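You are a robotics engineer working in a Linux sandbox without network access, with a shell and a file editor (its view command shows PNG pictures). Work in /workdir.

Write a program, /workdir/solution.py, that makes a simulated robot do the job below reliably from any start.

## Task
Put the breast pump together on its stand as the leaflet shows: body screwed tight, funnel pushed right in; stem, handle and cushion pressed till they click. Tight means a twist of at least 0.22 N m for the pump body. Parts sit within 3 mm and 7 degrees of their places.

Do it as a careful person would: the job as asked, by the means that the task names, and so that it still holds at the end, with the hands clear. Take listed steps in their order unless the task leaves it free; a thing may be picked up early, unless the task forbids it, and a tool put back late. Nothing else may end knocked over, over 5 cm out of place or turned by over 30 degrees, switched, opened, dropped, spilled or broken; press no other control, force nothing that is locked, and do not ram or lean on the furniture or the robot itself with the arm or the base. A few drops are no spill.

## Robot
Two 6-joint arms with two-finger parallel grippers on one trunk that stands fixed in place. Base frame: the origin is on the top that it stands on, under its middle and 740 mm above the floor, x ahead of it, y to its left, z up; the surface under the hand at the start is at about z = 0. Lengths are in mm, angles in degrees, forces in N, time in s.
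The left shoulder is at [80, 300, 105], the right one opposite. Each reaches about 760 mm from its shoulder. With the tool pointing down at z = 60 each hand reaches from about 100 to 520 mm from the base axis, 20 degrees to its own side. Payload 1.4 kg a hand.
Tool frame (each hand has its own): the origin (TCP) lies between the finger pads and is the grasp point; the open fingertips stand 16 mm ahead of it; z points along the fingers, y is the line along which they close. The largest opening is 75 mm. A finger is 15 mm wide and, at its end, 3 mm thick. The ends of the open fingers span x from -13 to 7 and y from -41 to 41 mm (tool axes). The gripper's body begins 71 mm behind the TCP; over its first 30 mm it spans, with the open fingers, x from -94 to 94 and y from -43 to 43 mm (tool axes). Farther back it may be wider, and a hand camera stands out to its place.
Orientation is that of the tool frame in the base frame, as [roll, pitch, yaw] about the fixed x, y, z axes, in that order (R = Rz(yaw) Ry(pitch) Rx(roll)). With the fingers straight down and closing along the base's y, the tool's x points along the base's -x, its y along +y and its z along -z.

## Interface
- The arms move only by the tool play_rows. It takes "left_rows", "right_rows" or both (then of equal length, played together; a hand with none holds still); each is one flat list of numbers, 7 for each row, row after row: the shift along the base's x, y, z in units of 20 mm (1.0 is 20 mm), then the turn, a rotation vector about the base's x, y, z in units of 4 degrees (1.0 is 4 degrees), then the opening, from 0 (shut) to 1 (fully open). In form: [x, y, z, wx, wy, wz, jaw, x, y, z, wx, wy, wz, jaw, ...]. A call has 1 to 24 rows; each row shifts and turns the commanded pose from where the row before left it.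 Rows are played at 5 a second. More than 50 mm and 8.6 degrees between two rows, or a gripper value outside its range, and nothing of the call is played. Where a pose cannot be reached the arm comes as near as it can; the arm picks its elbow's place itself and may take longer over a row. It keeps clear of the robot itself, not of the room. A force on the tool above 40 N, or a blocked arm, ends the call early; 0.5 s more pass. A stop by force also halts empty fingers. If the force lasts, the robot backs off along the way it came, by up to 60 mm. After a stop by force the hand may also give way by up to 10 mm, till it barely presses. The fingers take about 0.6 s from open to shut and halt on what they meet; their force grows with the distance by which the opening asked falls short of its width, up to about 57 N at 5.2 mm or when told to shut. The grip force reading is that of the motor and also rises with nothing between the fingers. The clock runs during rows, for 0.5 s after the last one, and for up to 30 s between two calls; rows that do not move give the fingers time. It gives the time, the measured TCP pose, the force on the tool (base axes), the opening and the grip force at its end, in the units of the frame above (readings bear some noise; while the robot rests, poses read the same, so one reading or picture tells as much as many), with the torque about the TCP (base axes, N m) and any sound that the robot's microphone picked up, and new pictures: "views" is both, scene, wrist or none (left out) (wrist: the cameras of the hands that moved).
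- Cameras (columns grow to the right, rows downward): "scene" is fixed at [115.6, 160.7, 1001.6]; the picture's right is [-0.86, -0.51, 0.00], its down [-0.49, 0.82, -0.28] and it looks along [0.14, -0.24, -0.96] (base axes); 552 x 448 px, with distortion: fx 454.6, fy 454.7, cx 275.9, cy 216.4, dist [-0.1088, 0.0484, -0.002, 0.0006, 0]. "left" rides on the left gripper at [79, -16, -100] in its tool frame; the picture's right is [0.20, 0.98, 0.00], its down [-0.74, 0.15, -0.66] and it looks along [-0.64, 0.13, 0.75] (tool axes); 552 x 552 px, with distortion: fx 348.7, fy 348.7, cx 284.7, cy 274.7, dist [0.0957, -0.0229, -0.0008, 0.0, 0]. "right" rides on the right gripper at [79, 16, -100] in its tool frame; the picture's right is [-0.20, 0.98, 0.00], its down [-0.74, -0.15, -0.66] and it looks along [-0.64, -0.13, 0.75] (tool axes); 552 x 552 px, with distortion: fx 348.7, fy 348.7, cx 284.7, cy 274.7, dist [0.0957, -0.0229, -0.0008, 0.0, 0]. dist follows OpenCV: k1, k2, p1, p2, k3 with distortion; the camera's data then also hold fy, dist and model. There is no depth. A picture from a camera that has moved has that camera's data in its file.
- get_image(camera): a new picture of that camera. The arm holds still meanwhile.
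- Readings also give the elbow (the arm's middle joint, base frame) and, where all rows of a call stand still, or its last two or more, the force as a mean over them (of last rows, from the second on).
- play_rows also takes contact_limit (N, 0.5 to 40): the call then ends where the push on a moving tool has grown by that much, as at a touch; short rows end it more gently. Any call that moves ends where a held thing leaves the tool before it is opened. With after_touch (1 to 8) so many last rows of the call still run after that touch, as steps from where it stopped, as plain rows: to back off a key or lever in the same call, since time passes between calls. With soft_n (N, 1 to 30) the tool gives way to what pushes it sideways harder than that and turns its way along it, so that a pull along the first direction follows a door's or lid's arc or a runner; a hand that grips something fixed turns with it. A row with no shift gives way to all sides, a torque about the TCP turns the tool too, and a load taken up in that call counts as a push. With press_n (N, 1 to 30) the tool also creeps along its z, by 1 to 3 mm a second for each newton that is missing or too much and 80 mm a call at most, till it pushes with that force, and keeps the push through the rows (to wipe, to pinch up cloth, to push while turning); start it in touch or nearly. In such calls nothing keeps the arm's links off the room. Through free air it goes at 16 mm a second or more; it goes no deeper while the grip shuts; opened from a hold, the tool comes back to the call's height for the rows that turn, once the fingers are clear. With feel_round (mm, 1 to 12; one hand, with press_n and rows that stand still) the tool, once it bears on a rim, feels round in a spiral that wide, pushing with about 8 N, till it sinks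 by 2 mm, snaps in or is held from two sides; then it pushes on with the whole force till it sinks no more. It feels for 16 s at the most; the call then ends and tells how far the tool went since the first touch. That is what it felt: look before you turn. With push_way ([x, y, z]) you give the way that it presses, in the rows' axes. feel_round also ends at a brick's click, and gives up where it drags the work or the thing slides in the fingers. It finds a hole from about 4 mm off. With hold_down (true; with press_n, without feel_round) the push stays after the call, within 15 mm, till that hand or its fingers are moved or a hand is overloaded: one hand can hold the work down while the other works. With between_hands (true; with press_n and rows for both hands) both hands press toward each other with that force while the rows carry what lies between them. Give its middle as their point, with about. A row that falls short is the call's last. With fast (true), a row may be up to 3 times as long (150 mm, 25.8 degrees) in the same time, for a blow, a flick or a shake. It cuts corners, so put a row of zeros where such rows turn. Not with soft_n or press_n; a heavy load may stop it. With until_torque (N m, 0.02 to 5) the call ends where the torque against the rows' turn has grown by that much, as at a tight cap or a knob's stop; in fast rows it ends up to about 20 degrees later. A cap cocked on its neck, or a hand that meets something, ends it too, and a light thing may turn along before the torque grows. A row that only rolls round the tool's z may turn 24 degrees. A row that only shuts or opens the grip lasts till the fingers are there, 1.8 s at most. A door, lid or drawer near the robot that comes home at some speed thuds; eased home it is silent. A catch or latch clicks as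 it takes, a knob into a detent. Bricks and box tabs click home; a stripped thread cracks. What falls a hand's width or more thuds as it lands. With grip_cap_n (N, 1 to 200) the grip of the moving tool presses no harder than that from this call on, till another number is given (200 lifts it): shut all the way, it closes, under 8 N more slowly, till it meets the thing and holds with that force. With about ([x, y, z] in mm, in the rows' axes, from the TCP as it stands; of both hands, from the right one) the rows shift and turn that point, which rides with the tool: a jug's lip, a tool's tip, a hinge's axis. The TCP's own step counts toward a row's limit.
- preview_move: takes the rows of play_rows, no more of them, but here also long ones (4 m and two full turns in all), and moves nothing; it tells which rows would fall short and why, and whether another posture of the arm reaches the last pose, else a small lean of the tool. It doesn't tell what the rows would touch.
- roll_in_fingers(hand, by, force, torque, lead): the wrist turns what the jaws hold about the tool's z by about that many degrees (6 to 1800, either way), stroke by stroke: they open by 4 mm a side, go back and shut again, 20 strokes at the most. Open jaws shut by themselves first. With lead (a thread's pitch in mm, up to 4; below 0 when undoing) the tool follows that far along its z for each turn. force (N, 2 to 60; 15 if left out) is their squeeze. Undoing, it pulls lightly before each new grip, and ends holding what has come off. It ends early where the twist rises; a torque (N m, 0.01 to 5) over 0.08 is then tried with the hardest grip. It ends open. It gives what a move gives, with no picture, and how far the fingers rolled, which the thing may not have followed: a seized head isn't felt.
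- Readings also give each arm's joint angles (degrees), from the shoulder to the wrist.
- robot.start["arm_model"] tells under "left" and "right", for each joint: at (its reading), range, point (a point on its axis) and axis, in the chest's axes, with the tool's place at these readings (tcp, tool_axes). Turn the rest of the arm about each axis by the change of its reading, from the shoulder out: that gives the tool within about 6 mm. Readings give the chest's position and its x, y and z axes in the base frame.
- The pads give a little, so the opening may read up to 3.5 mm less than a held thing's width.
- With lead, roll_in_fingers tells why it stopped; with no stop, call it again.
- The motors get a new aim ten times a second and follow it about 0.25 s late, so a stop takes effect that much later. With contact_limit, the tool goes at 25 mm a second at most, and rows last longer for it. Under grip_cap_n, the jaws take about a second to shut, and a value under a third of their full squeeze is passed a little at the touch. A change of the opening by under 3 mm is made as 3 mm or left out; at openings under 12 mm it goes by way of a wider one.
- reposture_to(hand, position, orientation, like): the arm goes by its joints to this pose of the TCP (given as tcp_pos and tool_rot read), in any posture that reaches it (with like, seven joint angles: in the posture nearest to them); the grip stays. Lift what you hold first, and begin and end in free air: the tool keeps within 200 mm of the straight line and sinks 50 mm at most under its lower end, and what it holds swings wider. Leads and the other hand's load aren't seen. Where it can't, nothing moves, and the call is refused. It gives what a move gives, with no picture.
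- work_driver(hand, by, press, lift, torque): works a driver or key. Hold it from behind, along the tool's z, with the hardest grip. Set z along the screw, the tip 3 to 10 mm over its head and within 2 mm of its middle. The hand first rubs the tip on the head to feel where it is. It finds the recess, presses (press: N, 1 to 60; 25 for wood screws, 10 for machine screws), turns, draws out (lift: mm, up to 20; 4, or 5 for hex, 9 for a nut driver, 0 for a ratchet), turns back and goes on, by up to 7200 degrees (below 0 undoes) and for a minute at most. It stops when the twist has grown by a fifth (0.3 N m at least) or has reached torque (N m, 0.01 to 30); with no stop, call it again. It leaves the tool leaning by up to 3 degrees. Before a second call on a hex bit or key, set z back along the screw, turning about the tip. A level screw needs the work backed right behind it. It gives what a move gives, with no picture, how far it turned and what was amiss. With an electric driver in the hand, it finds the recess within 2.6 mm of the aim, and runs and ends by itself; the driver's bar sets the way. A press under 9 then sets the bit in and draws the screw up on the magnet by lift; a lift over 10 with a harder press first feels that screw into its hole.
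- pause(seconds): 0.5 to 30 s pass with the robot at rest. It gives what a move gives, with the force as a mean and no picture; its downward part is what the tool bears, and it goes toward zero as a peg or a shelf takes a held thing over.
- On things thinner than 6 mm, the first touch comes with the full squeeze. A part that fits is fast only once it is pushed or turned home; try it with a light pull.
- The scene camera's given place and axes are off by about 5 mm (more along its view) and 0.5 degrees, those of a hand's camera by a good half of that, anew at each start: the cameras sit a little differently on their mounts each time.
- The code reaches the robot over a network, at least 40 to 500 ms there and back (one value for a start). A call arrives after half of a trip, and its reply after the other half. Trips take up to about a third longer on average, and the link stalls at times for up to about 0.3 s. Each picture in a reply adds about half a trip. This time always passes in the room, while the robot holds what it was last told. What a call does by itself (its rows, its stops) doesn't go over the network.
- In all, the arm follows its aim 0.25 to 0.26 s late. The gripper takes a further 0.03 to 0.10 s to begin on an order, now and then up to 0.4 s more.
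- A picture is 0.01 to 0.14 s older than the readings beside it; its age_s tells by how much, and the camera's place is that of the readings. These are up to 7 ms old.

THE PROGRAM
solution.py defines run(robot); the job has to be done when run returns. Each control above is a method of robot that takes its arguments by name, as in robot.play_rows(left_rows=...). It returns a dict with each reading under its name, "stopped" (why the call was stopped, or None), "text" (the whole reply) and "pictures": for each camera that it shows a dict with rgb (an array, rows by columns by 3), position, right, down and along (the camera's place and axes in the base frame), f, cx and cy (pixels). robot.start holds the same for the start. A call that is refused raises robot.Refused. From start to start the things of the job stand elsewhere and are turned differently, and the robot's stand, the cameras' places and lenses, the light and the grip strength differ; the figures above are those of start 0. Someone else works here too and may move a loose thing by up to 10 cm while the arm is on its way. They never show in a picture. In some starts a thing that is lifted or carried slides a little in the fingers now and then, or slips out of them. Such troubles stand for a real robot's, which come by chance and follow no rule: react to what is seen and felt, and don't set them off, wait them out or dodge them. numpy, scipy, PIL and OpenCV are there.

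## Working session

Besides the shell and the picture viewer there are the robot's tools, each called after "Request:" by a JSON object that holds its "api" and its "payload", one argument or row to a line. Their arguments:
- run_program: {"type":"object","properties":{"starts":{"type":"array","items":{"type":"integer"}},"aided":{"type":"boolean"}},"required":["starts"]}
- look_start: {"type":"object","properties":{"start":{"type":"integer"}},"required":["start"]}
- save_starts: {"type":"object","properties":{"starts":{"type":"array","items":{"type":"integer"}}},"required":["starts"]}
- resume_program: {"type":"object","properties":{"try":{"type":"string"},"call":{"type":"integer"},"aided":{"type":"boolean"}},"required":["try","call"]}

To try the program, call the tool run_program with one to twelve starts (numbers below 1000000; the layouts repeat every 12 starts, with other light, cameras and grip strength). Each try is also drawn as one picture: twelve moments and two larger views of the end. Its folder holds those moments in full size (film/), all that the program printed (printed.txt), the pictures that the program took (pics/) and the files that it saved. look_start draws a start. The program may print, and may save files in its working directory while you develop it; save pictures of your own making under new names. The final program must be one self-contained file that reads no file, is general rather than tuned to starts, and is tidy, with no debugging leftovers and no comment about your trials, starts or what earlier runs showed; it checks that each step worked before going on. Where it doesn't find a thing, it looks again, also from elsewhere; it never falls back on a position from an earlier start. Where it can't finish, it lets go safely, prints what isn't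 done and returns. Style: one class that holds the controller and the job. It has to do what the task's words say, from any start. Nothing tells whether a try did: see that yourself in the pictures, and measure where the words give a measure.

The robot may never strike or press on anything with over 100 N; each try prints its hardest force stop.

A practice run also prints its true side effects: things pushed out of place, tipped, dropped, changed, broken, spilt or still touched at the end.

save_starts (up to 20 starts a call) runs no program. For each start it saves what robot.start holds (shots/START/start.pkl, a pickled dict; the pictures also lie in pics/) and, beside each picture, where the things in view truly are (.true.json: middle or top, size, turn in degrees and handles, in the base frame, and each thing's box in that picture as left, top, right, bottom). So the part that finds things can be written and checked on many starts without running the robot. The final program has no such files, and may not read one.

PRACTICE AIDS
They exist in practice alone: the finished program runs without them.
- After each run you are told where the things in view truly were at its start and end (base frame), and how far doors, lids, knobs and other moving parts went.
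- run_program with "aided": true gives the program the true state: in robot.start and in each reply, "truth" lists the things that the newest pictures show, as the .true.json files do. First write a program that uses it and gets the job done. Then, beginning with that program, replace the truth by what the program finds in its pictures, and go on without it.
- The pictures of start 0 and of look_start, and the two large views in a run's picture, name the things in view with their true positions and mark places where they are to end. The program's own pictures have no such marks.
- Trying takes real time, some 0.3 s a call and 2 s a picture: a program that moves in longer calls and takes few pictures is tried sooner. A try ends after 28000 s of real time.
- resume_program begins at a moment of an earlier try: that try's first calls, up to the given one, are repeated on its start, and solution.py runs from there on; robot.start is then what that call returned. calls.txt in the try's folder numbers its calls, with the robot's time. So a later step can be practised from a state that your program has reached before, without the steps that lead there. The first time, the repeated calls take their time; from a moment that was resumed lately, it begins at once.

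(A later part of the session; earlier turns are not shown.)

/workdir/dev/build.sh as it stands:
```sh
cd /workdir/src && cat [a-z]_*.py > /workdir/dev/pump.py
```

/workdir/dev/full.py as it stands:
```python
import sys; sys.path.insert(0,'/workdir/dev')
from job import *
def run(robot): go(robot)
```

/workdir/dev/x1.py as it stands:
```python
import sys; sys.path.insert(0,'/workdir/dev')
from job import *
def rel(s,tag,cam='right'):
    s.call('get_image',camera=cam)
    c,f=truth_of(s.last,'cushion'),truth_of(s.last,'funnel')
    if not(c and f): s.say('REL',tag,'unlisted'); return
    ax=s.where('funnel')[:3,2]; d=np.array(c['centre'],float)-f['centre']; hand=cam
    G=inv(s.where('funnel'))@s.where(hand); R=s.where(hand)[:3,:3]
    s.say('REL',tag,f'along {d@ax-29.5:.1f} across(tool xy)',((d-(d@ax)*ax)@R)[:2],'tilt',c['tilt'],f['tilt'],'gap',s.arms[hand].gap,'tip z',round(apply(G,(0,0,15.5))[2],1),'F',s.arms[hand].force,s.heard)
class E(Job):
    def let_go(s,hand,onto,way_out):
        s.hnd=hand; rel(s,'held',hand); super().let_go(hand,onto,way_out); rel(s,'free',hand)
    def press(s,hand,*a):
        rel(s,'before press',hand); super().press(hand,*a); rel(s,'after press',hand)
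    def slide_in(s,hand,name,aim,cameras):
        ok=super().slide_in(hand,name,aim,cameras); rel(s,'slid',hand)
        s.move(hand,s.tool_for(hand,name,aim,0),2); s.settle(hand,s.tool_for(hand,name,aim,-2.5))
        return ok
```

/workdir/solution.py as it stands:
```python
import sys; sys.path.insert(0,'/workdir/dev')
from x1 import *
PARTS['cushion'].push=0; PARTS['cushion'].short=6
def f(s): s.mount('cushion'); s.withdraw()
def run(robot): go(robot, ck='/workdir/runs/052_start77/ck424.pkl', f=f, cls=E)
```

```bash
cd /workdir; cat src/g_job.py | tail -n +331; cat src/f_search.py
```

```text
            self.move(hand, shift(ahead * way) @ self.where(hand), 2)
        poses = {h: self.where(h) for h in (hand, self.holder) if h}
        self.press(hand, poses[hand], way, [force for force in FORCES if force <= push])
        self.ease_off(poses if push >= FIRM_PUSH else {h: self.where(h) for h in poses})
        self.jostle()

    def draw_back(self, hand, way, opening=FULL_GAP):
        self.set_opening(hand, opening, grip_cap_n=200)
        self.retreat(hand, way)

    def rate_hold(self, hand, T):
        """The cost of the other hand's hold while this one pushes into the port at T."""
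        plan = self.imagined()
        plan.arms[hand].q = self.solve(hand, T)
        return plan.choose_hold(OTHER[hand], -self.seat('funnel')[:3, 2]).cost

    def choose_poke(self):
        seat, options = self.seat('cushion'), []
        for hand in SIDE:
            cost = self.rate_grips(hand, 'cushion', seat, POKE, 25 * seat[:3, 2], force=-FIRM_PUSH * seat[:3, 2])
            options.append(self.cheapest(hand, POKE, cost + POKE.cost))
            if np.isfinite(cost.min()):
                options[-1].cost += self.rate_hold(hand, seat @ options[-1].pose)
        return min(options, key=lambda option: option.cost)

    def poke(self, name):
        """Presses the cushion home with the fingertips inside it; it does not click while a grip squashes it."""
        axis, grip = self.seat(name)[:3, 2], self.choose_poke()
        if not np.isfinite(grip.cost):
            raise Trouble(f'the {name} cannot be pressed')
        hand = grip.hand
        self.rest(OTHER[hand])
        self.nodes[name].local = PARTS[name].seat
        self.set_opening(hand, grip.opening, grip_cap_n=200)
        self.travel(hand, self.seat(name) @ rise(25) @ grip.pose)
        self.look(hand, PARTS[name].on, name)
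        self.settle(hand, self.seat(name) @ rise(18) @ grip.pose, 0.8)
        self.press_home(hand, name, max(FORCES), 13)
        self.draw_back(hand, 32 * axis, grip.opening - 8)
        self.nodes[name].local = PARTS[name].seat
        if 'thud' in self.heard:
            self.lose(name)

    # ------------------------------------------------------------ screwing

    def imagined(self):
        """A copy of the estimate to plan with."""
        plan = copy(self)
        plan.nodes, plan.arms, plan.cov = deepcopy(self.nodes), deepcopy(self.arms), self.cov.copy()
        return plan

    def best_stroke(self, hand, wanted, force, berth=None):
        """The grip on the body from which a hand can turn it best by the wanted angle, and how far."""
        grips, way = GRIPS['body'], int(np.sign(wanted))
        cost = self.rate_grips(hand, 'body', self.where('body'), grips, UP * 20, force=-force * UP, berth=berth)
        reach = np.cumprod([np.roll(np.isfinite(cost), -way * k, 1) for k in range(20)], 0).sum(0) * 10 - 10
        reach = np.minimum(reach, abs(wanted))
        halfway = np.take_along_axis(cost, (np.arange(len(SPINS)) + way * (reach // 20).astype(int)) % len(SPINS), 1)
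        cost += grips.cost + halfway + (abs(wanted) - reach) / 7 + norm(self.where(hand)[:3, 3] - self.middle('body')) / 100
        cost[reach < min(abs(wanted), TWIST)] = np.inf
        grip = self.cheapest(hand, grips, cost)
        grip.angle = way * reach.flat[cost.argmin()]
        return grip

    def stroke(self, wanted, force=0):
        """Turns the body once by up to the wanted angle, bearing down on it; gives the angle."""
        grip = min((self.best_stroke(hand, wanted, force) for hand in SIDE), key=lambda option: option.cost)
        hand = grip.hand
        self.rest(OTHER[hand])
        self.grasp('body', grip, 20)
        T = self.where(hand)
        poses = spun(T, np.linspace(0, grip.angle, int(abs(grip.angle) // 5) + 2), self.where('body'))
        if force:
            self.play({hand: [self.bearing(hand, T, -UP, force)] * 2})
        self.play({hand: [self.bearing(hand, rise(-0.2 * force) @ P, -UP, force) for P in poses]})
        if force:
            self.ease_off({hand: poses[-1]})
        return self.end_stroke(hand, T)

    def end_stroke(self, hand, T):
        """Takes in how far the hand has turned the body since it was at T, and lets go; gives that angle."""
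        node, turned = self.nodes['body'], to_vector(self.where(hand) @ inv(T))[2]
        node.local = node.local @ rz(turned) @ rise(max(min(turned / 120, 0), min(-self.offset('body')[1], 0)))
        self.loosen('body', scatter((0.3, 0.3, 4, 0.2, 0.2, 0.7)))
        self.jostle(2)
        self.draw_back(hand, 20 * UP)
        return turned

    def choose_twist(self):
        """The grips for holding the bottle with one hand and twisting the body with the other."""
        pairs = []
        for holder in SIDE:
            plan, cost = self.imagined(), SIDE_HOLD.cost
            for _ in range(2):
                cost = cost + plan.rate_grips(holder, 'bottle', self.where('bottle'), SIDE_HOLD, 12 * UP, np.isfinite(cost)) / 2
                plan.nodes['body'].local = plan.nodes['body'].local @ rz(-TWIST)
            plan = self.imagined()
            for _ in range(12):
                hold = self.cheapest(holder, SIDE_HOLD, cost)
                if np.isfinite(hold.cost):
                    cost[:, cost.min(0).argmin()] = np.inf
                    plan.arms[holder].q, plan.arms[holder].gap = self.solve(holder, self.where('bottle') @ hold.pose), hold.width
                    pairs.append((hold, plan.best_stroke(OTHER[holder], -TWIST, 0, BERTH)))
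        return min(pairs, key=lambda pair: pair[0].cost + pair[1].cost, default=(hold, hold))

    def tighten(self):
        """Twists the body while the other hand holds the bottle; tells whether it has become tight."""
        hold, grip = self.choose_twist()
        if not np.isfinite(hold.cost + grip.cost):
            return False
        hand, arm, holder = grip.hand, self.arms[grip.hand], self.arms[hold.hand]
        self.rest(hand)
        self.grasp('bottle', hold, 12)
        self.grasp('body', grip, 20)
        T, axis, before = self.where(hand), self.where('body'), arm.torque[2] - holder.torque[2]
        for angle in np.arange(1, TWIST, 1.0):
            self.follow(hand, [spun(T, -angle, axis)])
            twist = (arm.torque[2] - holder.torque[2] - before) / 2
            if twist > TIGHT:
                break
        self.end_stroke(hand, T)
        self.draw_back(hold.hand, 12 * UP)
        return twist > TIGHT

    def screw(self):
        """Runs the body down its thread, then tightens it."""
        for _ in range(20):
            down = self.screwed > THREAD
            if down and self.tighten():
                return self.straighten()
            self.screwed -= self.stroke(-70 if down else -150, SCREW_PUSH)
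        raise Trouble('the body does not get tight')

    def straighten(self):
        """Looks at the pump, and stands it upright where the bottle leans in the stand."""
        for _ in range(3):
            hand = self.nearest_hand(self.middle('body'))
            self.rest(OTHER[hand])
            self.jostle()
            if not any(self.inspect(hand, 'body', 'stand', 'bottle', reach=260)):
                self.miss('bottle')
            if self.offset('bottle')[2] < 2:
                return
            name = 'handle' if 'handle' in self.seated else 'body'
            grips = GRIPS[name]
            grip = min((self.cheapest(h, grips, self.rate_taking(h, name)) for h in SIDE), key=lambda option: option.cost)
            self.rest(OTHER[grip.hand])
            self.grasp(name, grip, 30)
            bottle = self.nodes['bottle']
            upright = PARTS['bottle'].seat @ rz(heading(bottle.local[:3, 0]))
            T = self.where('stand') @ upright @ inv(self.where('bottle')) @ self.where(grip.hand)
            self.move(grip.hand, T, 3)
            self.heard = ''
            self.press(grip.hand, T, -UP, [6])
            self.ease_off({grip.hand: T})
            bottle.local = upright
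            self.draw_back(grip.hand, 30 * UP)
        raise Trouble('the bottle leans in the stand')

    def rate_turn(self, angle, taking):
        """What the steps that are left would cost with the body turned by this angle."""
        plan, cost = self.imagined(), abs(angle) / 400
        plan.nodes['body'].local = plan.nodes['body'].local @ rz(angle)
        for name in ('handle', 'funnel', 'cushion'):
            grip = plan.choose_grip(name, taking[name])
            cost += grip.cost
            if not np.isfinite(cost):
                return cost
            plan.nodes[name].parent, plan.nodes[name].local = PARTS[name].on, PARTS[name].seat
            if name == 'funnel':
                spin = SPINS[plan.rate_giving(grip.hand, name, grip, SPINS).argmin()]
                cost += plan.rate_hold(grip.hand, plan.seat(name) @ rz(spin) @ grip.pose)
        return cost + plan.choose_poke().cost

    def turn_pump(self):
        """Turns the pump in its stand so that one hand can push into the port while the other holds against it."""
        taking = {name: {hand: self.rate_taking(hand, name) for hand in SIDE} for name in ('handle', 'funnel', 'cushion')}
        hand = min(SIDE, key=lambda h: taking['funnel'][h].min())
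        goals = heading(self.middle('body') - SHOULDER[hand]) + np.arange(-70, 71, 10)
        costs = np.array([self.rate_turn(wrap(goal - heading(self.where('body')[:3, 0])), taking) for goal in goals])
        if not np.isfinite(costs.min()):
            raise Trouble('no turn of the pump lets the hands reach the port')
        goal = goals[np.convolve(np.pad(costs.clip(max=costs.min() + 8), 1, 'edge'), (1, 2, 1), 'valid').argmin()]
        for _ in range(6):
            angle = wrap(goal - heading(self.where('body')[:3, 0]))
            if abs(angle) < 5:
                return self.straighten()
            self.stroke(angle)
            self.look(self.nearest_tool(self.middle('body')), 'body')
        raise Trouble('the pump does not turn')

    # ------------------------------------------------------------ the leaflet's steps

    def put_in(self, name):
        """Takes a part, puts it in its place, presses it as hard as its grip allows, and lets go."""
        part = PARTS[name]
        hand = self.nodes[name].parent if self.nodes[name].parent in SIDE else self.pick(name)
        self.heard = ''
        aim = self.insert(hand, name)
        if part.push:
            self.press_home(hand, name, part.push, part.short - 1.5)
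        elif part.floppy:
            # The pump is left free, so that it can give way while the part springs back to its shape.
            self.move(hand, self.tool_for(hand, name, aim, 0), 2)
            self.settle(hand, self.tool_for(hand, name, aim, -2.5))
        self.let_go(hand, part.on, self.seat(name)[:3, 2] * (part.lift + 10))

    def shows_in_place(self, name):
        """Tells whether a part shows in its place; looks from elsewhere in case of doubt."""
        part, hand, sightings = PARTS[name], self.nearest_tool(self.middle(name)), []
        slack = 4 if part.snaps else 2 if part.short else 0
        self.loosen(name, scatter((1.5, 1.5, 0, 0.7, 0.7, 1.5)))
        for look in (partial(self.look, hand), partial(self.inspect, hand), partial(self.inspect, OTHER[hand])):
            sightings.append(look(part.on, name)[1])
            across, along, tilt = self.offset(name)
            if sightings[-1] and across < 3.5 + slack and along < 3 + slack + part.proud and tilt < 7 + slack:
                return True
            self.unsettle(name)
        if False in sightings and not any(sightings) and not self.clicked:
            self.lose(name)
        return False

    def is_home(self, name):
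        """Tells whether a part has clicked if it should, and else whether it shows in its place."""
        part, there = PARTS[name], self.shows_in_place(name)
        home = self.clicked if part.snaps else there
        if home:
            seat = part.seat @ rise(part.proud)
            spin = rz(heading((inv(seat) @ self.nodes[name].local)[:3, 0]))
            self.observe(name, part.on, seat @ spin, np.diag([1, 1, 0, 3, 3, 2]))
        return home

    def mount(self, name):
        """Gets a part home; one that an earlier attempt has left at its place is looked at first."""
        part = PARTS[name]
        there = self.nodes[name].parent == part.on
        if not (there and self.is_home(name)):
            self.heard = ''
            if not (there and part.floppy):
                self.put_in(name)
            if part.floppy and not self.clicked:
                self.poke(name)
            if self.holder:
                self.draw_back(self.holder, 30 * UP)
                self.holder = None
            if not self.is_home(name):
                raise Trouble(f'the {name} is not home')
        self.seated.append(name)
        self.clicked = False

    def withdraw(self):
        """Frees the hands of all but a part that is well held, draws them back from what is near, and folds the arms up."""
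        self.holder = None
        for hand, arm in self.arms.items():
            if not arm.held and arm.gap > arm.opening + 2:
                self.set_opening(hand, FULL_GAP, grip_cap_n=200)
            T = self.where(hand)
            ways = shift(35 * unit(np.r_[UP - np.multiply.outer((0, 1, 3), T[:3, 2]), [-T[:3, 2]]])) @ T
            ways = ways[leeway(self.solve(hand, ways)) > 1]
            if len(ways) and self.clearance(hand, arm.q[None], laden=True)[0] < 15:
                self.move(hand, ways[self.clearance(hand, self.solve(hand, ways), laden=True).argmax()], 6)
        for hand in sorted(SIDE, key=lambda h: bool(self.arms[h].held)):
            with suppress(Trouble):
                self.rest(hand)

    def attempt(self, step, *arguments):
        """Does a step, starting it over where it goes wrong."""
        for failures in range(TRIES):
            try:
                if failures:
                    self.withdraw()
                self.glance()
                return step(*arguments)
            except Trouble:
                if failures == TRIES - 1:
                    raise

    def run(self):
        steps = [(f'{name} in place', self.mount, name) for name in PARTS] + [('pump upright', self.straighten)]
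        steps[3:3] = [('body tight', self.screw), ('port turned to the hands', self.turn_pump)]
        try:
            for hand in SIDE:
                self.calibrate_mount(hand, self.robot.start['pictures'][hand])
            while steps:
                self.attempt(*steps[0][1:])
                steps.pop(0)
        except (Trouble, self.robot.Refused) as trouble:
            print(f'Stopped, since {trouble}. Not done:', ', '.join(step[0] for step in steps))
        for hand in SIDE:
            with suppress(Trouble, self.robot.Refused):
                self.withdraw()
                if self.arms[hand].held:
                    self.put_back(hand)
                    self.rest(hand)


def run(robot):
    PumpJob(robot).run()

    # ------------------------------------------------------------ finding things

    def bare(self, view, sought):
        """Which pixels show neither an arm nor another known thing that stands up from the table."""
        W, mask = inv(self.where(view.camera)), np.ones(view.image.shape[:2], np.uint8)
        balls = self.cover(view, None).balls
        for (x, y), ball in zip(project(view, balls[:, :3]), balls):
            if norm(ball[:2]) < 1.3 * ball[2]:
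                cv2.circle(mask, (int(x), int(y)), int(view.focal[0] * ball[3] / ball[2]), 0, -1)
        for name in self.things():
            points = apply(W @ self.where(name), SKINS[name])
            if name not in (sought, *TRAYS) and points[:, 2].max() > 20:
                cv2.fillConvexPoly(mask, cv2.convexHull(project(view, points[points[:, 2] > 20]).astype(np.int32)), 0)
        return mask.astype(np.float32)

    def merit(self, view, name, fit):
        """How well a fit explains the picture, by its edges and by the colour inside them."""
        if fit.shown < 0.35:
            return 0.0
        pixels, covered = silhouette(view, SHAPES[name], fit.pose, SKINS[name])
        load = self.solids([thing for thing in self.riding_on(name) if thing != name], fit.pose @ inv(self.where(name)))
        free = sample(view.bare, pixels) * ~hidden(load, np.zeros(3), 3000 * rays(view, pixels))
        match = sample(likeness(view, name), pixels)
        inside, outside = (match[k] @ free[k] / max(free[k].sum(), 1) for k in (covered, ~covered))
        return fit.quality * min(1, inside / 0.6) * min(1, 1.2 - outside * (name in TINTS)) * min(1, 0.6 + 0.5 * fit.shown)

    def try_pose(self, view, name, parent, local, spread):
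        """Fits a thing that is supposed to be at this pose."""
        plan = self.imagined()
        plan.put(name, parent, local, spread)
        C, J = plan.relative(name, view.camera)
        reaches = (8, *REACHES) if np.ptp(SKINS[name]) > 200 else REACHES
        fit = refine(view, SHAPES[name], C, C, 4 * J @ plan.cov @ J.T + scatter((1,) * 6), plan.cover(view, name), reaches)
        fit.merit, fit.guess = plan.merit(view, name, fit), (parent, local, spread)
        return fit

    def floor(self, point):
        """The tray under a point, if there is one, and the height of what a thing would rest on there."""
        for name in TRAYS:
            if name in self.things() and (np.abs(apply(inv(self.where(name)), point)[:2]) < (97, 107)).all():
                return name, TRAY_FLOOR
        return None, 0.0

    def guesses(self, view, name, attitude):
        """Poses at which a thing in this attitude may stand, by its colour and then by its outline."""
        camera, middle, found = self.where(view.camera), apply(attitude.pose, SKINS[name].mean(0)), []
        W, cover, radius = inv(camera), self.cover(view, name), 0.3 * np.sort(np.ptp(SKINS[name], axis=0))[1]
        places = (FAR_SIDE if name == 'leaflet' else TABLE) + UP * middle[2]
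        for place in coloured_spots(view, name, W, places, radius):
            span = (radius + 10) * view.focal[0] / apply(W, place)[2]
            for T in shift(place) @ rz(attitude.yaws) @ shift(-middle) @ attitude.pose:
                for score, C in slide(view, SHAPES[name], W @ T, span, cover, depths=(1.0,), keep=1):
                    ray = apply(camera @ C, SKINS[name].mean(0)) - camera[:3, 3]
                    spot = camera[:3, 3] + ray * (middle[2] - camera[2, 3]) / ray[2]
                    found.append((score, shift(spot - place + UP * (name in PARTS) * self.floor(spot)[1]) @ T))
        poses = []
        for _, T in sorted(found, key=lambda guess: -guess[0]):
            if len(poses) < 12 and sum(norm((T - other)[:3, 3]) < radius for other in poses) < 4:
                poses.append(T)
        return poses

    def turned_by_load(self, view, name, fit):
        """The fit of a tray, turned so that what belongs on it shows in its place; None if that isn't plain."""
        load, options = [part for part in PARTS if self.nodes[part].parent == name and self.nodes[part].known], []
        parent, local, spread = fit.guess
        for angle in range(0, 360, 90):
            turned = self.try_pose(view, name, parent, local @ rz(angle), spread)
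            if turned.merit > 0.7 * fit.merit:
                plan = self.imagined()
                plan.accept(view, name, turned)
                merits = [plan.try_pose(view, part, name, self.nodes[part].local, ON_TRAY).merit for part in load]
                same = name in self.met and angle_between((local @ rz(angle))[:3, 0], self.nodes[name].local[:3, 0]) < 45
                options.append((sum(max(merit - 0.3, 0) for merit in merits) + 0.5 * same * (turned.merit > 0.4), turned))
        options.sort(key=lambda option: -option[0])
        return options[0][1] if options and options[0][0] > 0.2 + sum(option[0] for option in options[1:2]) else None

    def accept(self, view, name, fit):
        self.put(name, *fit.guess)
        self.take_in(view, name, fit)
        tray = self.floor(self.where(name)[:3, 3])[0]
        if name in PARTS and tray:
            self.attach(name, tray)

    def candidates(self, view, name):
        """Lists of fits for a thing, the likelier ones first."""
        node = self.nodes[name]
        fits = [self.try_pose(view, name, node.parent, node.local, ON_TRAY)] if name in self.met else []
        yield [fit for fit in fits if fit.merit > 0.62]
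        for attitudes in ATTITUDES[name]:
            for attitude in attitudes:
                for T in self.guesses(view, name, attitude):
                    T = T @ rz(heading(node.local[:3, 0]) * (name == 'stand'))
                    fits.append(self.try_pose(view, name, None, T, scatter(attitude.spread, inv(T) @ shift(T[:3, 3]))))
                    fits[-1].merit *= attitude.odds
            yield fits
            fits = []

    def find(self, view, name, least_merit):
        """The fit of a thing anywhere in a picture, but for the places that a closer look has ruled out; None if there is none."""
        white_balance(view, np.median(self.table_colours[view.camera], 0))
        view.bare = self.bare(view, name)
        barred = [point for thing, point in self.ruled_out if thing == name and view.camera == 'scene camera']
        for fits in self.candidates(view, name):
            for fit in sorted(fits, key=lambda f: -f.merit):
                point = apply(self.where(view.camera) @ fit.pose, SKINS[name].mean(0))
                if fit.merit > least_merit and all(norm(point - other) > 25 for other in barred):
                    barred.append(point)
                    fit = self.turned_by_load(view, name, fit) if name in TRAYS else fit
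                    if fit:
                        return fit
        return None

    def examine(self, hand, name):
        """Takes a close look at a loose part; one that was found from afar may turn out to rest in another attitude."""
        if self.go_to_see(hand, self.middle(name), 200):
            view = self.picture(hand)
            fit = self.find(view, name, 0.42) if name in self.met else None
            if fit and norm(apply(self.where(view.camera) @ fit.pose, SKINS[name].mean(0)) - self.middle(name)) < 30:
                self.accept(view, name, fit)
            elif self.measure(view, name) is False:
                self.miss(name)

    def missing(self):
        return [name for name in ('leaflet', 'blue tray', 'grey tray', 'stand', *PARTS) if not self.nodes[name].known]

    def search(self, view):
        for name in ('stand', *TRAYS):
            if name in self.things():
                self.measure(view, name)
        for name in self.missing():
            placed = all(self.nodes[thing].known for thing in self.lineage(name)[1:])
            fit = self.find(view, name, LEAST_MERIT.get(name, 0.48)) if placed else None
            if fit:
                self.accept(view, name, fit)
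                self.met.add(name)

    def survey(self):
        """Searches for what is missing from one place after another."""
        last_seen = [self.middle(name) * (1, 1, 0) for name in self.missing() if name in self.met]
        for point in [*last_seen[:2], *LOOKOUTS]:
            if not self.missing():
                break
            for hand in sorted(SIDE, key=lambda h: norm(SHOULDER[h] - point) + 200 * bool(self.arms[h].held)):
                self.rest(OTHER[hand], point)
                if self.go_to_see(hand, point, 340):
                    for camera in (hand, 'scene'):
                        if self.missing():
                            self.search(self.picture(camera))
                    break
        lacking = [name for name in self.missing() if name != 'leaflet']
        if lacking:
            raise Trouble(f'the {lacking[0]} is nowhere to be seen')

    def miss(self, name):
        """Gives up the place of a thing that does not show there, and of what it stands on."""
        things = [thing for thing in self.lineage(name) if thing in SHAPES]
        self.ruled_out += [(name, self.middle(name))] * (name not in self.seated)
        self.met.update(things)
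        for thing in things:
            self.nodes[thing].known = thing in self.seated
        raise Trouble(f'the {name} is not where it was')

    def glance(self):
        """Checks with the fixed camera that nothing big has been moved, and searches for whatever is missing."""
        view = self.picture('scene')
        for name in ('stand', *TRAYS):
            fit = self.fit(view, name) if name in self.things() else None
            if fit and fit.shown > 0.5 and fit.quality < 0.33:
                self.nodes[name].known = False
        if set(self.missing()) - {'leaflet'}:
            self.search(view)
            self.survey()
```

```bash
cd /workdir; sed -i 's/(74, 0, 45, 50)/(74, 0, 45, 38)/' src/a_geometry.py; sh dev/build.sh; (timeout 250 python3 dev/fake.py 0 1 2 3 4 5 & timeout 250 python3 dev/fake.py 6 7 8 9 10 11; wait)
```

```text
6 calls 451 pics 104 rows 2158 cpu 22 ['straighten']
7 calls 442 pics 103 rows 2027 cpu 19 ['straighten']
8 calls 426 pics 101 rows 1987 cpu 20 ['straighten']
9 calls 427 pics 101 rows 1960 cpu 22 ['straighten']
10 calls 426 pics 101 rows 1945 cpu 19 ['straighten']
11 calls 420 pics 98 rows 1957 cpu 19 ['straighten']
0 calls 424 pics 101 rows 1913 cpu 22 ['straighten']
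1 calls 425 pics 101 rows 1950 cpu 20 ['straighten']
2 calls 439 pics 103 rows 1969 cpu 21 ['straighten']
3 calls 426 pics 101 rows 1980 cpu 19 ['straighten']
4 calls 440 pics 103 rows 2004 cpu 20 ['straighten']
5 calls 427 pics 101 rows 1983 cpu 21 ['straighten']
```

```bash
cd /workdir; cat dev/harness.py; echo ------; cat dev/job.py; echo ------; cat dev/replay.py; echo -----; cat dev/res.sh; cat dev/sum.sh; cat dev/lg.sh; ls runs | tail -20; ls runs/052_start79 | head -30
```

```text
import sys, pickle, time, os, traceback
sys.path.insert(0,'/workdir/dev')
import pump
from pump import *
np.set_printoptions(precision=1,suppress=True,linewidth=200)
NAME={'stand':'pump stand','bottle':'milk collecting bottle','body':'pump body','valve':'duckbill valve','diaphragm':'pump diaphragm','stem':'pull stem','funnel':'pump funnel','cushion':'funnel cushion','handle':'pump handle','grey tray':'grey drying tray','blue tray':'blue drying tray','leaflet':'breast pump leaflet'}
MID={'stand':(0,0,12),'bottle':(0,0,48),'body':(-10.8,0,47),'valve':(0,0,18.5),'diaphragm':(0,0,15),'stem':(0,0,16.5),'funnel':(0,0,35),'cushion':(0,0,14.5),'handle':(22.5,0,-30),'grey tray':(0,0,15.5),'blue tray':(0,0,53),'leaflet':(0,0,132.5)}
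def truth_of(L,name):
    for t in L.get('truth',[]) or []:
        if t['name']==NAME[name]: return t
def truepose(t,name):
    c=np.array(t['centre'],float); c[2]=t['foot_top_z'][0]+t['size'][2]/2
    return shift(c)@rz(t['yaw'])@shift(-np.array(MID[name]))
def draw(view,items,size=300,pad=15):
    ls=[outline(view,s,C,cv,step=1.5) for s,C,cv in items]
    px=np.concatenate([l.pixels for l in ls])
    if not len(px): return np.zeros((50,50,3),np.uint8)
    lo=np.maximum(px.min(0)-pad,0).astype(int); hi=(px.max(0)+pad).astype(int)
    crop=view.rgb[lo[1]:hi[1],lo[0]:hi[0]]; z=size/max(crop.shape[:2])
    im=cv2.resize(crop,None,fx=z,fy=z,interpolation=cv2.INTER_CUBIC)
    for j,l in enumerate(ls):
        for p in ((l.pixels-lo+.5)*z-.5).round().astype(int):
            if 0<=p[1]<im.shape[0] and 0<=p[0]<im.shape[1]: im[p[1],p[0]]=[(255,0,0),(0,0,255),(0,200,0)][j%3]
    return np.ascontiguousarray(im[::-1,::-1]) if view.rgb.shape[0]==552 else im
def tile(ims,path,width=1500):
    rows=[[]]; w=0
    for im in ims:
        if w+im.shape[1]>width and rows[-1]: rows.append([]); w=0
        rows[-1].append(im); w+=im.shape[1]
    W=max(sum(i.shape[1] for i in r) for r in rows); out=np.zeros((sum(max(i.shape[0] for i in r) for r in rows),W,3),np.uint8); y=0
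    for r in rows:
        x=0
        for i in r: out[y:y+i.shape[0],x:x+i.shape[1]]=i; x+=i.shape[1]
        y+=max(i.shape[0] for i in r)
    cv2.imwrite(path,out[...,::-1])
_mv=pump.make_view
def make_view(p):
    v=_mv(p); v.rgb=np.asarray(p['rgb']); return v
pump.make_view=make_view
class Dev(PumpJob):
    verbose=False
    def __init__(s,robot,ck=None):
        s.n=0; s.last=robot.start; s.out=open('log.txt','w',buffering=1); s.calls=[('start',{},s.strip(robot.start))]; s.truth={}
        s.note(robot.start); os.makedirs('fits',exist_ok=True)
        if ck: s.__dict__.update(pickle.load(open(ck,'rb'))); s.robot=robot
        else: super().__init__(robot)
    def strip(s,L): return {k:({c:{a:b for a,b in p.items() if a!='rgb'} for c,p in v.items()} if k=='pictures' else v) for k,v in L.items()}
    def note(s,L):
        for n in NAME:
            t=truth_of(L,n)
            if t: s.truth[n]=t
    def say(s,*a): print(f'[{s.n}]',*a,file=s.out)
    def ck(s,tag=''):
        pickle.dump({k:v for k,v in s.__dict__.items() if k not in('robot','out','last','calls')},open(f'ck{s.n}.pkl','wb')); s.say('CHECKPOINT',tag,'cpu',round(time.process_time()))
    def dump(s): pickle.dump(s.calls,open('calls.pkl','wb'))
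    def call(s,control,**a):
        s.n+=1; L=s.last=super().call(control,**a); s.calls.append((control,a,s.strip(L))); s.note(L)
        extra=[l for l in L['text'].split('\n') if l.strip() and not l.startswith(('time','left_','right_','chest','left joints','right joints','stops so far'))] if control!='get_image' else []
        if extra or L['stopped']: s.say('  !',control,L['stopped'],extra)
        return L
    def tr(s,name):
        t=truth_of(s.last,name)
        if not t: return ''
        T=s.where(name); return f"true {t['centre']} z{t['foot_top_z']} t{t['tilt']} y{t['yaw']:.0f} err {apply(T,MID[name])-t['centre']} t{angle_between(T[:3,2],UP):.1f} y{heading(T[:3,0]):.0f}"
    def brief(s,name):
        t=truth_of(s.last,name)
        return f"e{apply(s.where(name),MID[name])-t['centre']} t{t['tilt']}" if t else ''
    def fit(s,view,name,*a,**k):
        C=s.relative(name,view.camera)[0]; f=super().fit(view,name,*a,**k)
        if f is None: s.say('   ',view.camera[:5],name,'hidden'); return f
        m=SKINS[name].mean(0); d0,d1=norm(apply(C,m)),norm(apply(f.pose,m))
        s.say('   ',view.camera[:5],name,f'q{f.quality:.2f} s{f.shown:.2f} sur{f.surprise:.0f}',to_vector(inv(C)@f.pose),f'd{d0:.0f} r{d1-d0:.1f}',s.brief(name))
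        im=draw(view,[(s.shape(name),f.pose,s.cover(view,name))]); cv2.putText(im,f'{s.n} {name[:5]} {f.quality:.2f}',(2,12),0,.45,(255,255,0)); cv2.imwrite(f'fits/{s.n:03d}_{name.replace(" ","")}.png',im[...,::-1])
        return f
    def take_in(s,view,name,fit):
        super().take_in(view,name,fit); t=s.tr(name)
        if t and s.verbose: s.say('        ',t)
    def seed(s):
        for n,t in s.truth.items():
            loose=(.15,.15,5 if n in('body','handle','grey tray','blue tray','leaflet') else .5,4,4,.5)
            s.put(n,None,truepose(t,n),scatter(loose))
------
from harness import *
def caller(k=2): return sys._getframe(k)
CUR=[]
def _tinit(t,msg):
    Exception.__init__(t,msg)
    if CUR: CUR[0].say('TROUBLE',msg,[(f.name,f.lineno) for f in traceback.extract_stack() if f.filename.endswith('pump.py')][2:]); print('trouble:',msg)
Trouble.__init__=_tinit
class Job(Dev):
    def __init__(s,*a):
        s.table_colours=defaultdict(list); super().__init__(*a); s.clicked=s.clicked is True; CUR[:]=[s]
    def play(s,paths,**o):
        r=super().play(paths,**o); f=caller(); v=f.f_locals
        if f.f_code.co_name=='press':
            h,T,holder=v['hand'],v['T'],v['holder']; a=s.arms[h]
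            s.say(f"F{v['force']}",a.force,'off',(s.where(h)-T)[:3,3],'gap',a.gap,*(['| H',s.arms[holder].force,(s.where(holder)-v['held_at'])[:3,3]] if holder else []))
        return r
    def end_stroke(s,hand,T):
        v=caller().f_locals; r=super().end_stroke(hand,T)
        s.say('STROKE',hand,round(r),*([f"twist {v['twist']:.2f} at",v['angle']] if 'twist' in v else [])); return r
    def offset(s,name):
        r=super().offset(name); f=caller(); v=f.f_locals
        if f.f_code.co_name=='slide_in': s.say('in',name,v['goal'],np.array(r),'F',s.arms[v['hand']].force,'gap',s.arms[v['hand']].gap)
        if f.f_code.co_name in('shows_in_place','straighten','check_pump'): s.say('PLACE',name,v.get('sightings',''),np.array(r),s.tr(name))
        return r
    def attempt(s,step,*a):
        super().attempt(step,*a); label=' '.join([step.__name__,*a]); s.show(); s.done=getattr(s,'done',[])+[label]; s.ck(label)
    def show(s,*names):
        if 'truth' not in s.robot.start: return
        s.call('get_image',camera='scene')
        s.say('   TRUE',*[f"{n} {t['centre']} t{t['tilt']} y{t['yaw']:.0f} |" for n in names or ['stand']+s.seated for t in [truth_of(s.last,n)] if t])
    def grasp(s,name,grip,height):
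        s.say('GRASP',name,grip.hand,f'cost {grip.cost:.1f} lean {angle_between(grip.pose[:3,2],-UP):.0f}',getattr(grip,'angle',''))
        try: super().grasp(name,grip,height)
        finally: s.say('   gap',s.arms[grip.hand].gap)
    def candidates(s,view,name):
        for fits in super().candidates(view,name):
            t=truth_of(s.last,name); cam=s.where(view.camera); m=np.array([f.merit for f in fits])
            if len(fits) and not t: s.say('  find',view.camera[:5],name,f'unlisted {m.max():.2f}')
            elif len(fits):
                e=np.array([norm(apply(cam@f.pose,MID[name])[:2]-t['centre'][:2]) for f in fits]); ok=e<(60 if name in('leaflet',*TRAYS) else 40)
                s.say('  find',view.camera[:5],name,f"{m[ok].max(initial=0):.2f}/{m[~ok].max(initial=0):.2f}")
            yield fits
    def accept(s,view,name,fit):
        super().accept(view,name,fit)
        if fit.merit>0 and not getattr(s,'plan',0): s.say('FOUND',name,view.camera[:5],f'{fit.merit:.2f}',s.where(name)[:3,3],s.tr(name))
    def imagined(s):
        p=super().imagined(); p.plan=1; return p
    def search(s,view):
        super().search(view); im=view.rgb.copy()
        for k in s.things():
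            for p in outline(view,SHAPES[k],s.relative(k,view.camera)[0],s.cover(view,k)).pixels.round().astype(int): im[p[1],p[0]]=(255,0,0)
        cv2.imwrite(f'fits/{s.n:03d}_search.png',im[...,::-1])
def go(robot,ck=None,f=None,cls=Job):
    s=cls(robot,ck)
    try: f(s) if f else s.run()
    except (Exception,KeyboardInterrupt) as e: s.say(traceback.format_exc()); print('EXC',repr(e))
    s.dump()
------
from harness import *
import glob
def rundir(r): return glob.glob(f'/workdir/runs/{r}*')[0]
def load(r):
    d=rundir(r); calls=pickle.load(open(d+'/calls.pkl','rb'))
    return d,calls
def pic(d,calls,n,cam=None):
    P=calls[n][2]['pictures']; cam=cam or list(P)[0]; p=dict(P[cam])
    k=sum(1 for c in calls[1:n+1] if c[0]!='get_image'); fs=sorted(glob.glob(f'{d}/pics/*_{cam}*.png')); i=sum(1 for c in calls[:n] if cam in c[2].get('pictures',{}))
    p['rgb']=cv2.imread(fs[i])[...,::-1].copy(); return p
def view(d,calls,n,cam=None):
    cam=cam or list(calls[n][2]['pictures'])[0]; v=make_view(pic(d,calls,n,cam)); v.camera=cam+' camera'; return v
class Replay:
    class Refused(Exception): pass
    def __init__(s,r):
        s.d,s.calls=load(r); s.n=0; s.start=s.get(0)
    def get(s,n):
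        L=dict(s.calls[n][2]); L['pictures']={c:pic(s.d,s.calls,n,c) for c in L.get('pictures',{})}; return L
    def __getattr__(s,name):
        def f(**a):
            s.n+=1
            if s.n>=len(s.calls) or s.calls[s.n][0]!=name: raise KeyboardInterrupt(f'diverged at {s.n}')
            return s.get(s.n)
        return f
BARE=Record(balls=np.zeros((0,4)),solids=[])
-----
# res.sh RUN CK step...   writes a stub that goes on from a checkpoint
R=$1; K=$2; shift; shift
cat > /workdir/solution.py <<X
import sys; sys.path.insert(0,'/workdir/dev')
from job import *
def f(s):
    for n in '$*'.split():
        s.attempt(s.mount,n) if n in PARTS else s.attempt(getattr(s,n))
    s.withdraw()
def run(robot): go(robot, ck='/workdir/runs/$R/ck$K.pkl', f=f)
X
# sum.sh RUN: short account of each try of a batch
for d in /workdir/runs/$1_*; do echo "== $(basename $d) $(grep CHECKPOINT $d/log.txt | tail -1)"; grep -E "TROUBLE|Traceback|Error|  ! " $d/log.txt | grep -v "heard: snap" | sed -E "s/\('([a-z_]+)', [0-9]+\)/\1/g" | cut -c1-${W:-170}; grep -B1 -E "heard: snap" $d/log.txt | grep -v -E "snap|^--" | awk '{printf "%s ", $2}'; grep -o "twist.*" $d/log.txt | tr '\n' ' '; echo; done
# usage: lg.sh run from to [grep -v pattern]
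awk -v a=$2 -v b=$3 '{ if (match($0,/^\[[0-9]+\]/)) n=substr($0,2,RLENGTH-2)+0; if (n>=a && n<=b) print }' /workdir/runs/$1*/log.txt | grep -v -E "${4:-hidden}" | sed -E 's/ +/ /g; s/\[ /[/g; s/\.0\b//g' | cut -c1-${W:-200}
049_start62
050_start61
051_start61
052_start68
052_start69
052_start70
052_start71
052_start72
052_start73
052_start74
052_start75
052_start76
052_start77
052_start78
052_start79
053_start77
054_start77
055_start77
056_start77
057_start77
calls.pkl
calls.txt
ck43.pkl
film
film.png
fits
log.txt
pics
printed.txt
solution.py
```

```bash
cd /workdir; cat src/c_things.py; sed -n 135,165p src/e_core.py
```

```text
# ---------------------------------------------------------------- the things of the job

PORT = rise(39.9) @ ry(-54.8)
TRAY_FLOOR = 4.0
THREAD, TWIST, TIGHT = 830, 20, 0.36
SCREW_PUSH, FIRM_PUSH = 10, 26


def cup(outer, inner, height):
    return unseen(lathe([(inner, TRAY_FLOOR), (outer, TRAY_FLOOR), (outer, height), (inner, height)], 30))


def tray(*fixtures):
    rims = [moved(box(depth - 3, depth, width - 12, 0, 11), rz(angle))
            for angle, depth, width in ((0, 100, 110), (90, 110, 100), (180, 100, 110), (270, 110, 100))]
    corners = [unseen(moved(box(-7, 7, 7, 0, 11), shift((x, y, 0)))) for x in (-92, 92) for y in (-102, 102)]
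    return union(unseen(box(-97, 97, 107, 0, TRAY_FLOOR)), *rims, *corners,
                 *[moved(shape, shift((x, y, 0))) for x, y, shape in fixtures])


def above(shape, height):
    """The shape without its edges up to this height, which its shadow blurs."""
    return with_edges(shape, np.maximum(shape.a[:, 2], shape.b[:, 2]) > height)


SHAPES = {
    'stand': above(lathe([(0, 0), (46, 0), (46, 2.5), (44.5, 6.2), (31.6, 11.1), (29.2, 24), (26.4, 24), (26.4, 4.2), (0, 4.2)]), 1),
    'bottle': lathe([(0, 0), (21.5, 0), (25, 2.9), (25, 69.6), (23, 81), (15.9, 81.4), (15.9, 96), (13.4, 96), (13.4, 80), (0, 80)]),
    'valve': union(lathe([(0, 15), (9.2, 15), (12.9, 17.6), (12.9, 24.1), (16.5, 24.1), (16.5, 26.1), (8.1, 26.1),
                          (8.1, 35.8), (6.9, 37), (3.9, 37), (3.9, 26.1), (0, 26.1)]),
                   unseen(lathe([(0, 0), (4.5, 0), (8.9, 15), (0, 15)]))),
    'body': union(lathe([(0, 16), (17.2, 16), (17.2, 0), (21.6, 0), (21.6, 13.4), (13.5, 28.6), (13.5, 63.9), (24.8, 76.1),
                         (24.8, 86.1), (21.6, 86.1), (21.6, 93), (20.6, 94), (17.2, 94), (17.2, 76.5), (0, 76.5)]),
                  moved(lathe([(0, 8.5), (14.7, 8.5), (14.7, 53.2), (11.8, 53.2), (11.8, 24), (0, 24)]), PORT),
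                  box(20, 29.5, 5.5, 72.6, 85)),
    'diaphragm': lathe([(0, 0), (13.5, 0), (16.9, 4), (16.9, 16.5), (20.5, 16.5), (20.5, 18.5), (6.4, 18.5), (6.4, 28.8),
                        (5.3, 30), (0, 30)]),
    'stem': lathe([(0, 12), (6.7, 12), (6.7, 0), (9.5, 0), (9.5, 15.5), (4, 18.5), (4, 27.6), (6.1, 28.8), (6.1, 31.8),
                   (5.2, 33), (0, 33)]),
    'handle': union(lathe([(21.8, 0), (24.5, 0), (24.5, 10.7), (22.3, 16.6), (19.5, 19.8), (12.4, 21.8), (9.9, 21.8), (9.9, 19),
                           (21.8, 9)]),
                    bar((22.5, 12.1), (43.5, 5), 6.3, 9), bar((41.5, 7.9), (58.8, -22.4), 5.7, 9),
                    bar((58.8, -22.4), (65.9, -80.7), 5.7, 9)),
    'funnel': lathe([(8.2, 0), (10.7, 0), (10.7, 25.5), (13.2, 25.5), (13.2, 47.6), (29.8, 67.1), (29.8, 70), (26.8, 70),
                     (10.6, 47.5), (10.6, 27.4), (8.2, 27.4)]),
    'cushion': lathe([(8, 0), (10, 0), (27.5, 21.1), (29.5, 21.1), (29.5, 27.4), (29.2, 29), (24.5, 29), (8, 3)]),
    'grey tray': tray((2, -51, cup(16, 12, 31)), (-34, 45, cup(7.2, 0, 18))),
    'blue tray': tray((-52, 5, cup(14.3, 11.5, 18.5)), (-2, 68, cup(7.7, 0, 106)), (50, -8, cup(7.2, 0, 16))),
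    'leaflet': moved(union(prism([(-95, 1), (-92, 0), (60, 260), (57, 261)], 210),
                           unseen(prism([(-90, 0), (96, 0), (60, 255)], 200))), rz(90)),
}
SKINS = {name: skin(shape) for name, shape in SHAPES.items()}


def attitude(name, turned=EYE, yaws=(0,), tilt=1.0):
    """A way in which a thing may rest on the table, with the yaws that look different and how sure its pose is."""
    pose = rise(max(0, -apply(turned, SKINS[name])[:, 2].min())) @ turned
    return Record(pose=pose, yaws=np.array(yaws), odds=1 if turned is EYE else 0.92, spread=(tilt, tilt, 10, 15, 15, 1 + tilt / 4))


ROUND = range(0, 360, 20)
# For each thing, groups of attitudes, the likelier ones first.
ATTITUDES = {name: [[attitude(name)]] for name in SHAPES}
ATTITUDES['leaflet'] = [[attitude('leaflet', yaws=range(-110, -69, 5))]]
ATTITUDES['body'] = [[attitude('body', yaws=ROUND)]]
ATTITUDES['handle'] = [[attitude('handle', yaws=ROUND)]]
ATTITUDES['valve'] = [[attitude('valve')] + [attitude('valve', ry(tilt), yaws=range(0, 360, 30), tilt=10) for tilt in (30, 62, 132)]]
ATTITUDES['cushion'].append([attitude('cushion', ry(tilt), yaws=ROUND, tilt=10) for tilt in (20, 47)])
TRAYS = {'grey tray': {'bottle': (60, 55, 4), 'body': (-34, 45, 4)},
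         'blue tray': {'funnel': (-52, 5, 4), 'handle': (-2.5, 68, 86), 'cushion': (50, -8, 4), 'stem': (5, -72, 4)}}
ATTITUDES.update({name: [[attitude(name, yaws=range(0, 90, 5))]] for name in TRAYS})
ON_TRAY = scatter((0.5, 0.5, 4, 2, 2, 0.7))
TABLE = np.stack(np.meshgrid(np.arange(40, 600, 8), np.arange(-620, 640, 8), 0.0), -1).reshape(-1, 3)
FAR_SIDE = np.stack(np.meshgrid(np.arange(440, 720, 20), np.arange(-360, 420, 20), 0.0), -1).reshape(-1, 3)
LOOKOUTS = np.array([(x, y, 0.0) for x in (280, 130, 420) for y in (300, -280, 20, 520, -500)])
LEAST_MERIT = {'grey tray': 0.28, 'blue tray': 0.28, 'leaflet': 0.7, 'valve': 0.53}
TABLE_TINT = np.array([-0.05, -0.07], np.float32)
TINTS = {'stand': (0.15, 0.31), 'handle': (0.15, 0.31), 'valve': (0.09, -0.56), 'diaphragm': (-0.22, 0), 'cushion': (0.28, 0.04),
         'blue tray': (-0.15, 0.12)}


def part(on, seat, depth, lift, bands, squeeze=200, floppy=False, keyed=False, snaps=False, push=0.0, short=0.0, proud=0.0):
    return Record(**locals())


# For each part, in the leaflet's order: what it goes on, its pose there, how deep it goes in, how far it is lifted at
# first, and the round bands it may be held by (radius, lowest height for the fingers, place on the pads, best lean of
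# the tool, room beside the open fingers). A soft part bears only so much squeeze. A part is first set down short of
# its place, and then may need a push; a threaded one stands proud till it is turned.
PARTS = {
    'bottle': part('stand', rise(5), 19, 40, [(25, 45, 3, 30, 13)], squeeze=15),
    'valve': part('bottle', rise(71.9), 24, 20, [(8.1, 29, 10, 7, 5.5)], squeeze=10),
    'body': part('bottle', rise(84), 13, 35, [(24.8, 72, 7, 35, 13)], short=6, proud=6),
    'diaphragm': part('body', rise(77.8), 16.5, 20, [(6.4, 20, 10, 25, 13)], squeeze=10),
    'stem': part('diaphragm', rise(18), 12, 25, [(9.5, 3, 9, 25, 13)], snaps=True, push=34, short=1.5),
    'handle': part('body', rise(86.1), 12, 25, [(24.5, 1, 9, 25, 13)], keyed=True, snaps=True, push=34, short=1.5),
    'funnel': part('body', PORT @ rise(27.8), 26, 20, [(29.8, 60, 8, 0, 13)], push=26, short=18),
    'cushion': part('funnel', rise(49.5), 13, 20, [(29.5, 19.5, 10, 0, 13)], squeeze=9, floppy=True, snaps=True, short=6),
}
SPINS = np.arange(0, 360, 10)
FORCES = (4, 4, 4, 8, 12, 16, 19, 22, 24, 26, 28, 30, 32, 34)


def grips_of(name, bands, leans=range(-42, 85, 7)):
    """Tool poses in a part's frame, a row for each band and lean and a column for each spin, with their costs."""
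    rows = []
    for radius, lowest, pad, best, play in bands:
        middle = (np.interp(pad, FINGER[:, 0], FINGER[:, 1]) + np.interp(pad, FINGER[:, 0], FINGER[:, 2])) / 2
        opening = min(FULL_GAP, 2 * (radius + play))
        for lean in leans:
            T = aimed(0, lean) @ shift((-middle, 0, -pad))
            T = rz(SPINS) @ rise(lowest - apply(T, [(6.4, 0, 15.5), (-4.1, 0, 15.5), (-14.5, 0, 6.5)])[:, 2].min()) @ T
            room = np.full(len(SPINS), np.inf)
            for gap, height in [(2 * radius + 2, 0), (2 * radius + 2, -2)] + [(opening, h) for h in (0, 8, 16)]:
                balls = np.r_[hand_balls('left', gap), CAMERA_BALLS]
                d = distance(SHAPES[name].solids, apply(rise(height * (height > 0 or name == 'body')) @ T, balls[:, :3]).reshape(-1, 3))
                room = np.minimum(room, (d.reshape(len(SPINS), -1) - balls[:, 3]).min(1))
            if room.max() > 0:
                rows.append((T, np.where(room > 0, ((lean - best) / 25) ** 2 if best is not None else 0, np.inf), [2 * radius], [opening]))
    poses, costs, widths, openings = (np.array(column) for column in zip(*rows))
    return Record(pose=poses, cost=costs, width=widths, opening=openings)


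GRIPS = {name: grips_of(name, part.bands) for name, part in PARTS.items()}
SIDE_HOLD = grips_of('bottle', [(25, 62, 12, None, 13)], (-74, -70, -65, -60, 65, 70, 74))

# The valve between the fingertips at its flange, from any side.
FLANGE = rise(25)
PINCH_LEANS = np.arange(-175, 180, 5)[:, None]
PINCH = Record(pose=rz(SPINS) @ FLANGE @ aimed(0, PINCH_LEANS) @ shift((2, 0, -10)), width=33.0 + 0 * PINCH_LEANS,
               opening=46.0 + 0 * PINCH_LEANS)

# Half-open fingertips inside the cushion's cone, which centres them.
POKE_LEANS = np.arange(0, 43, 7)[:, None]
POKE = Record(pose=rz(SPINS) @ shift((-3.9, 0, 16)) @ aimed(0, POKE_LEANS) @ shift((-4.9, 0, -14.2)),
              cost=((POKE_LEANS - 14) / 25) ** 2, width=33.0 + 0 * POKE_LEANS, opening=33.0 + 0 * POKE_LEANS)
NUDGES = shift([(0, 0, 0), (0, 0, 0), (1.2, 0, 0), (-1.2, 0, 0), (0, 1.2, 0), (0, -1.2, 0)])
TRIES = 5


def brace(way):
    """The force on the cap that balances a newton pushed into the port this way."""
    return way * (-0.68, -0.68, 0.6)
            before = arm.q
            self.read_arm(hand, reply)
            node, kept = self.nodes[hand], np.exp(-np.abs(arm.q - before).max() / 50)
            node.local = to_pose(kept * to_vector(node.local))
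            self.cov[node.at] *= kept
            self.cov[:, node.at] *= kept
            self.loosen(hand, (1 - kept ** 2) * DRIFT)
        return reply

    def play(self, paths, **options):
        """Plays a list of joint angles for each given hand, then a row at rest; tells whether they ran through."""
        ways, rows = {}, {}
        for hand, path in paths.items():
            q = [self.arms[hand].aim, *np.clip(path, JOINT_LOW, JOINT_HIGH)]
            ways[hand] = np.concatenate([q[:1]] + [self.joint_steps(hand, a, b, 40, 7.5) for a, b in zip(q, q[1:])])
        count = max(len(q) for q in ways.values())
        for hand, q in ways.items():
            arm, T = self.arms[hand], chain(hand, q[np.minimum(np.arange(count + 1), len(q) - 1)])[:, -1]
            rows[hand] = np.c_[np.diff(T[:, :3, 3], axis=0) / 20, to_vector(T[1:] @ inv(T[:-1]))[:, :3] / 4,
                               np.full(count, arm.opening / FULL_GAP)]
            arm.aim = q[-1]
        for k in range(0, count, 24):
            reply = self.call('play_rows', **{hand + '_rows': r[k:k + 24].ravel().tolist() for hand, r in rows.items()}, **options)
            if reply['stopped'] or any('out of reach' in key for key in reply):
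                for hand in paths:
                    self.arms[hand].aim = self.arms[hand].q
                slip = re.search(r'row (\d+).*held thing left', str(reply['stopped']))
                if slip:
                    # A soft part that gives in the grip is reported in the same way as one that is lost.
                    for hand in paths:
                        self.check_held(hand)
```

```bash
cd /workdir; cp dev/full.py solution.py
```

```text
(no output)
```

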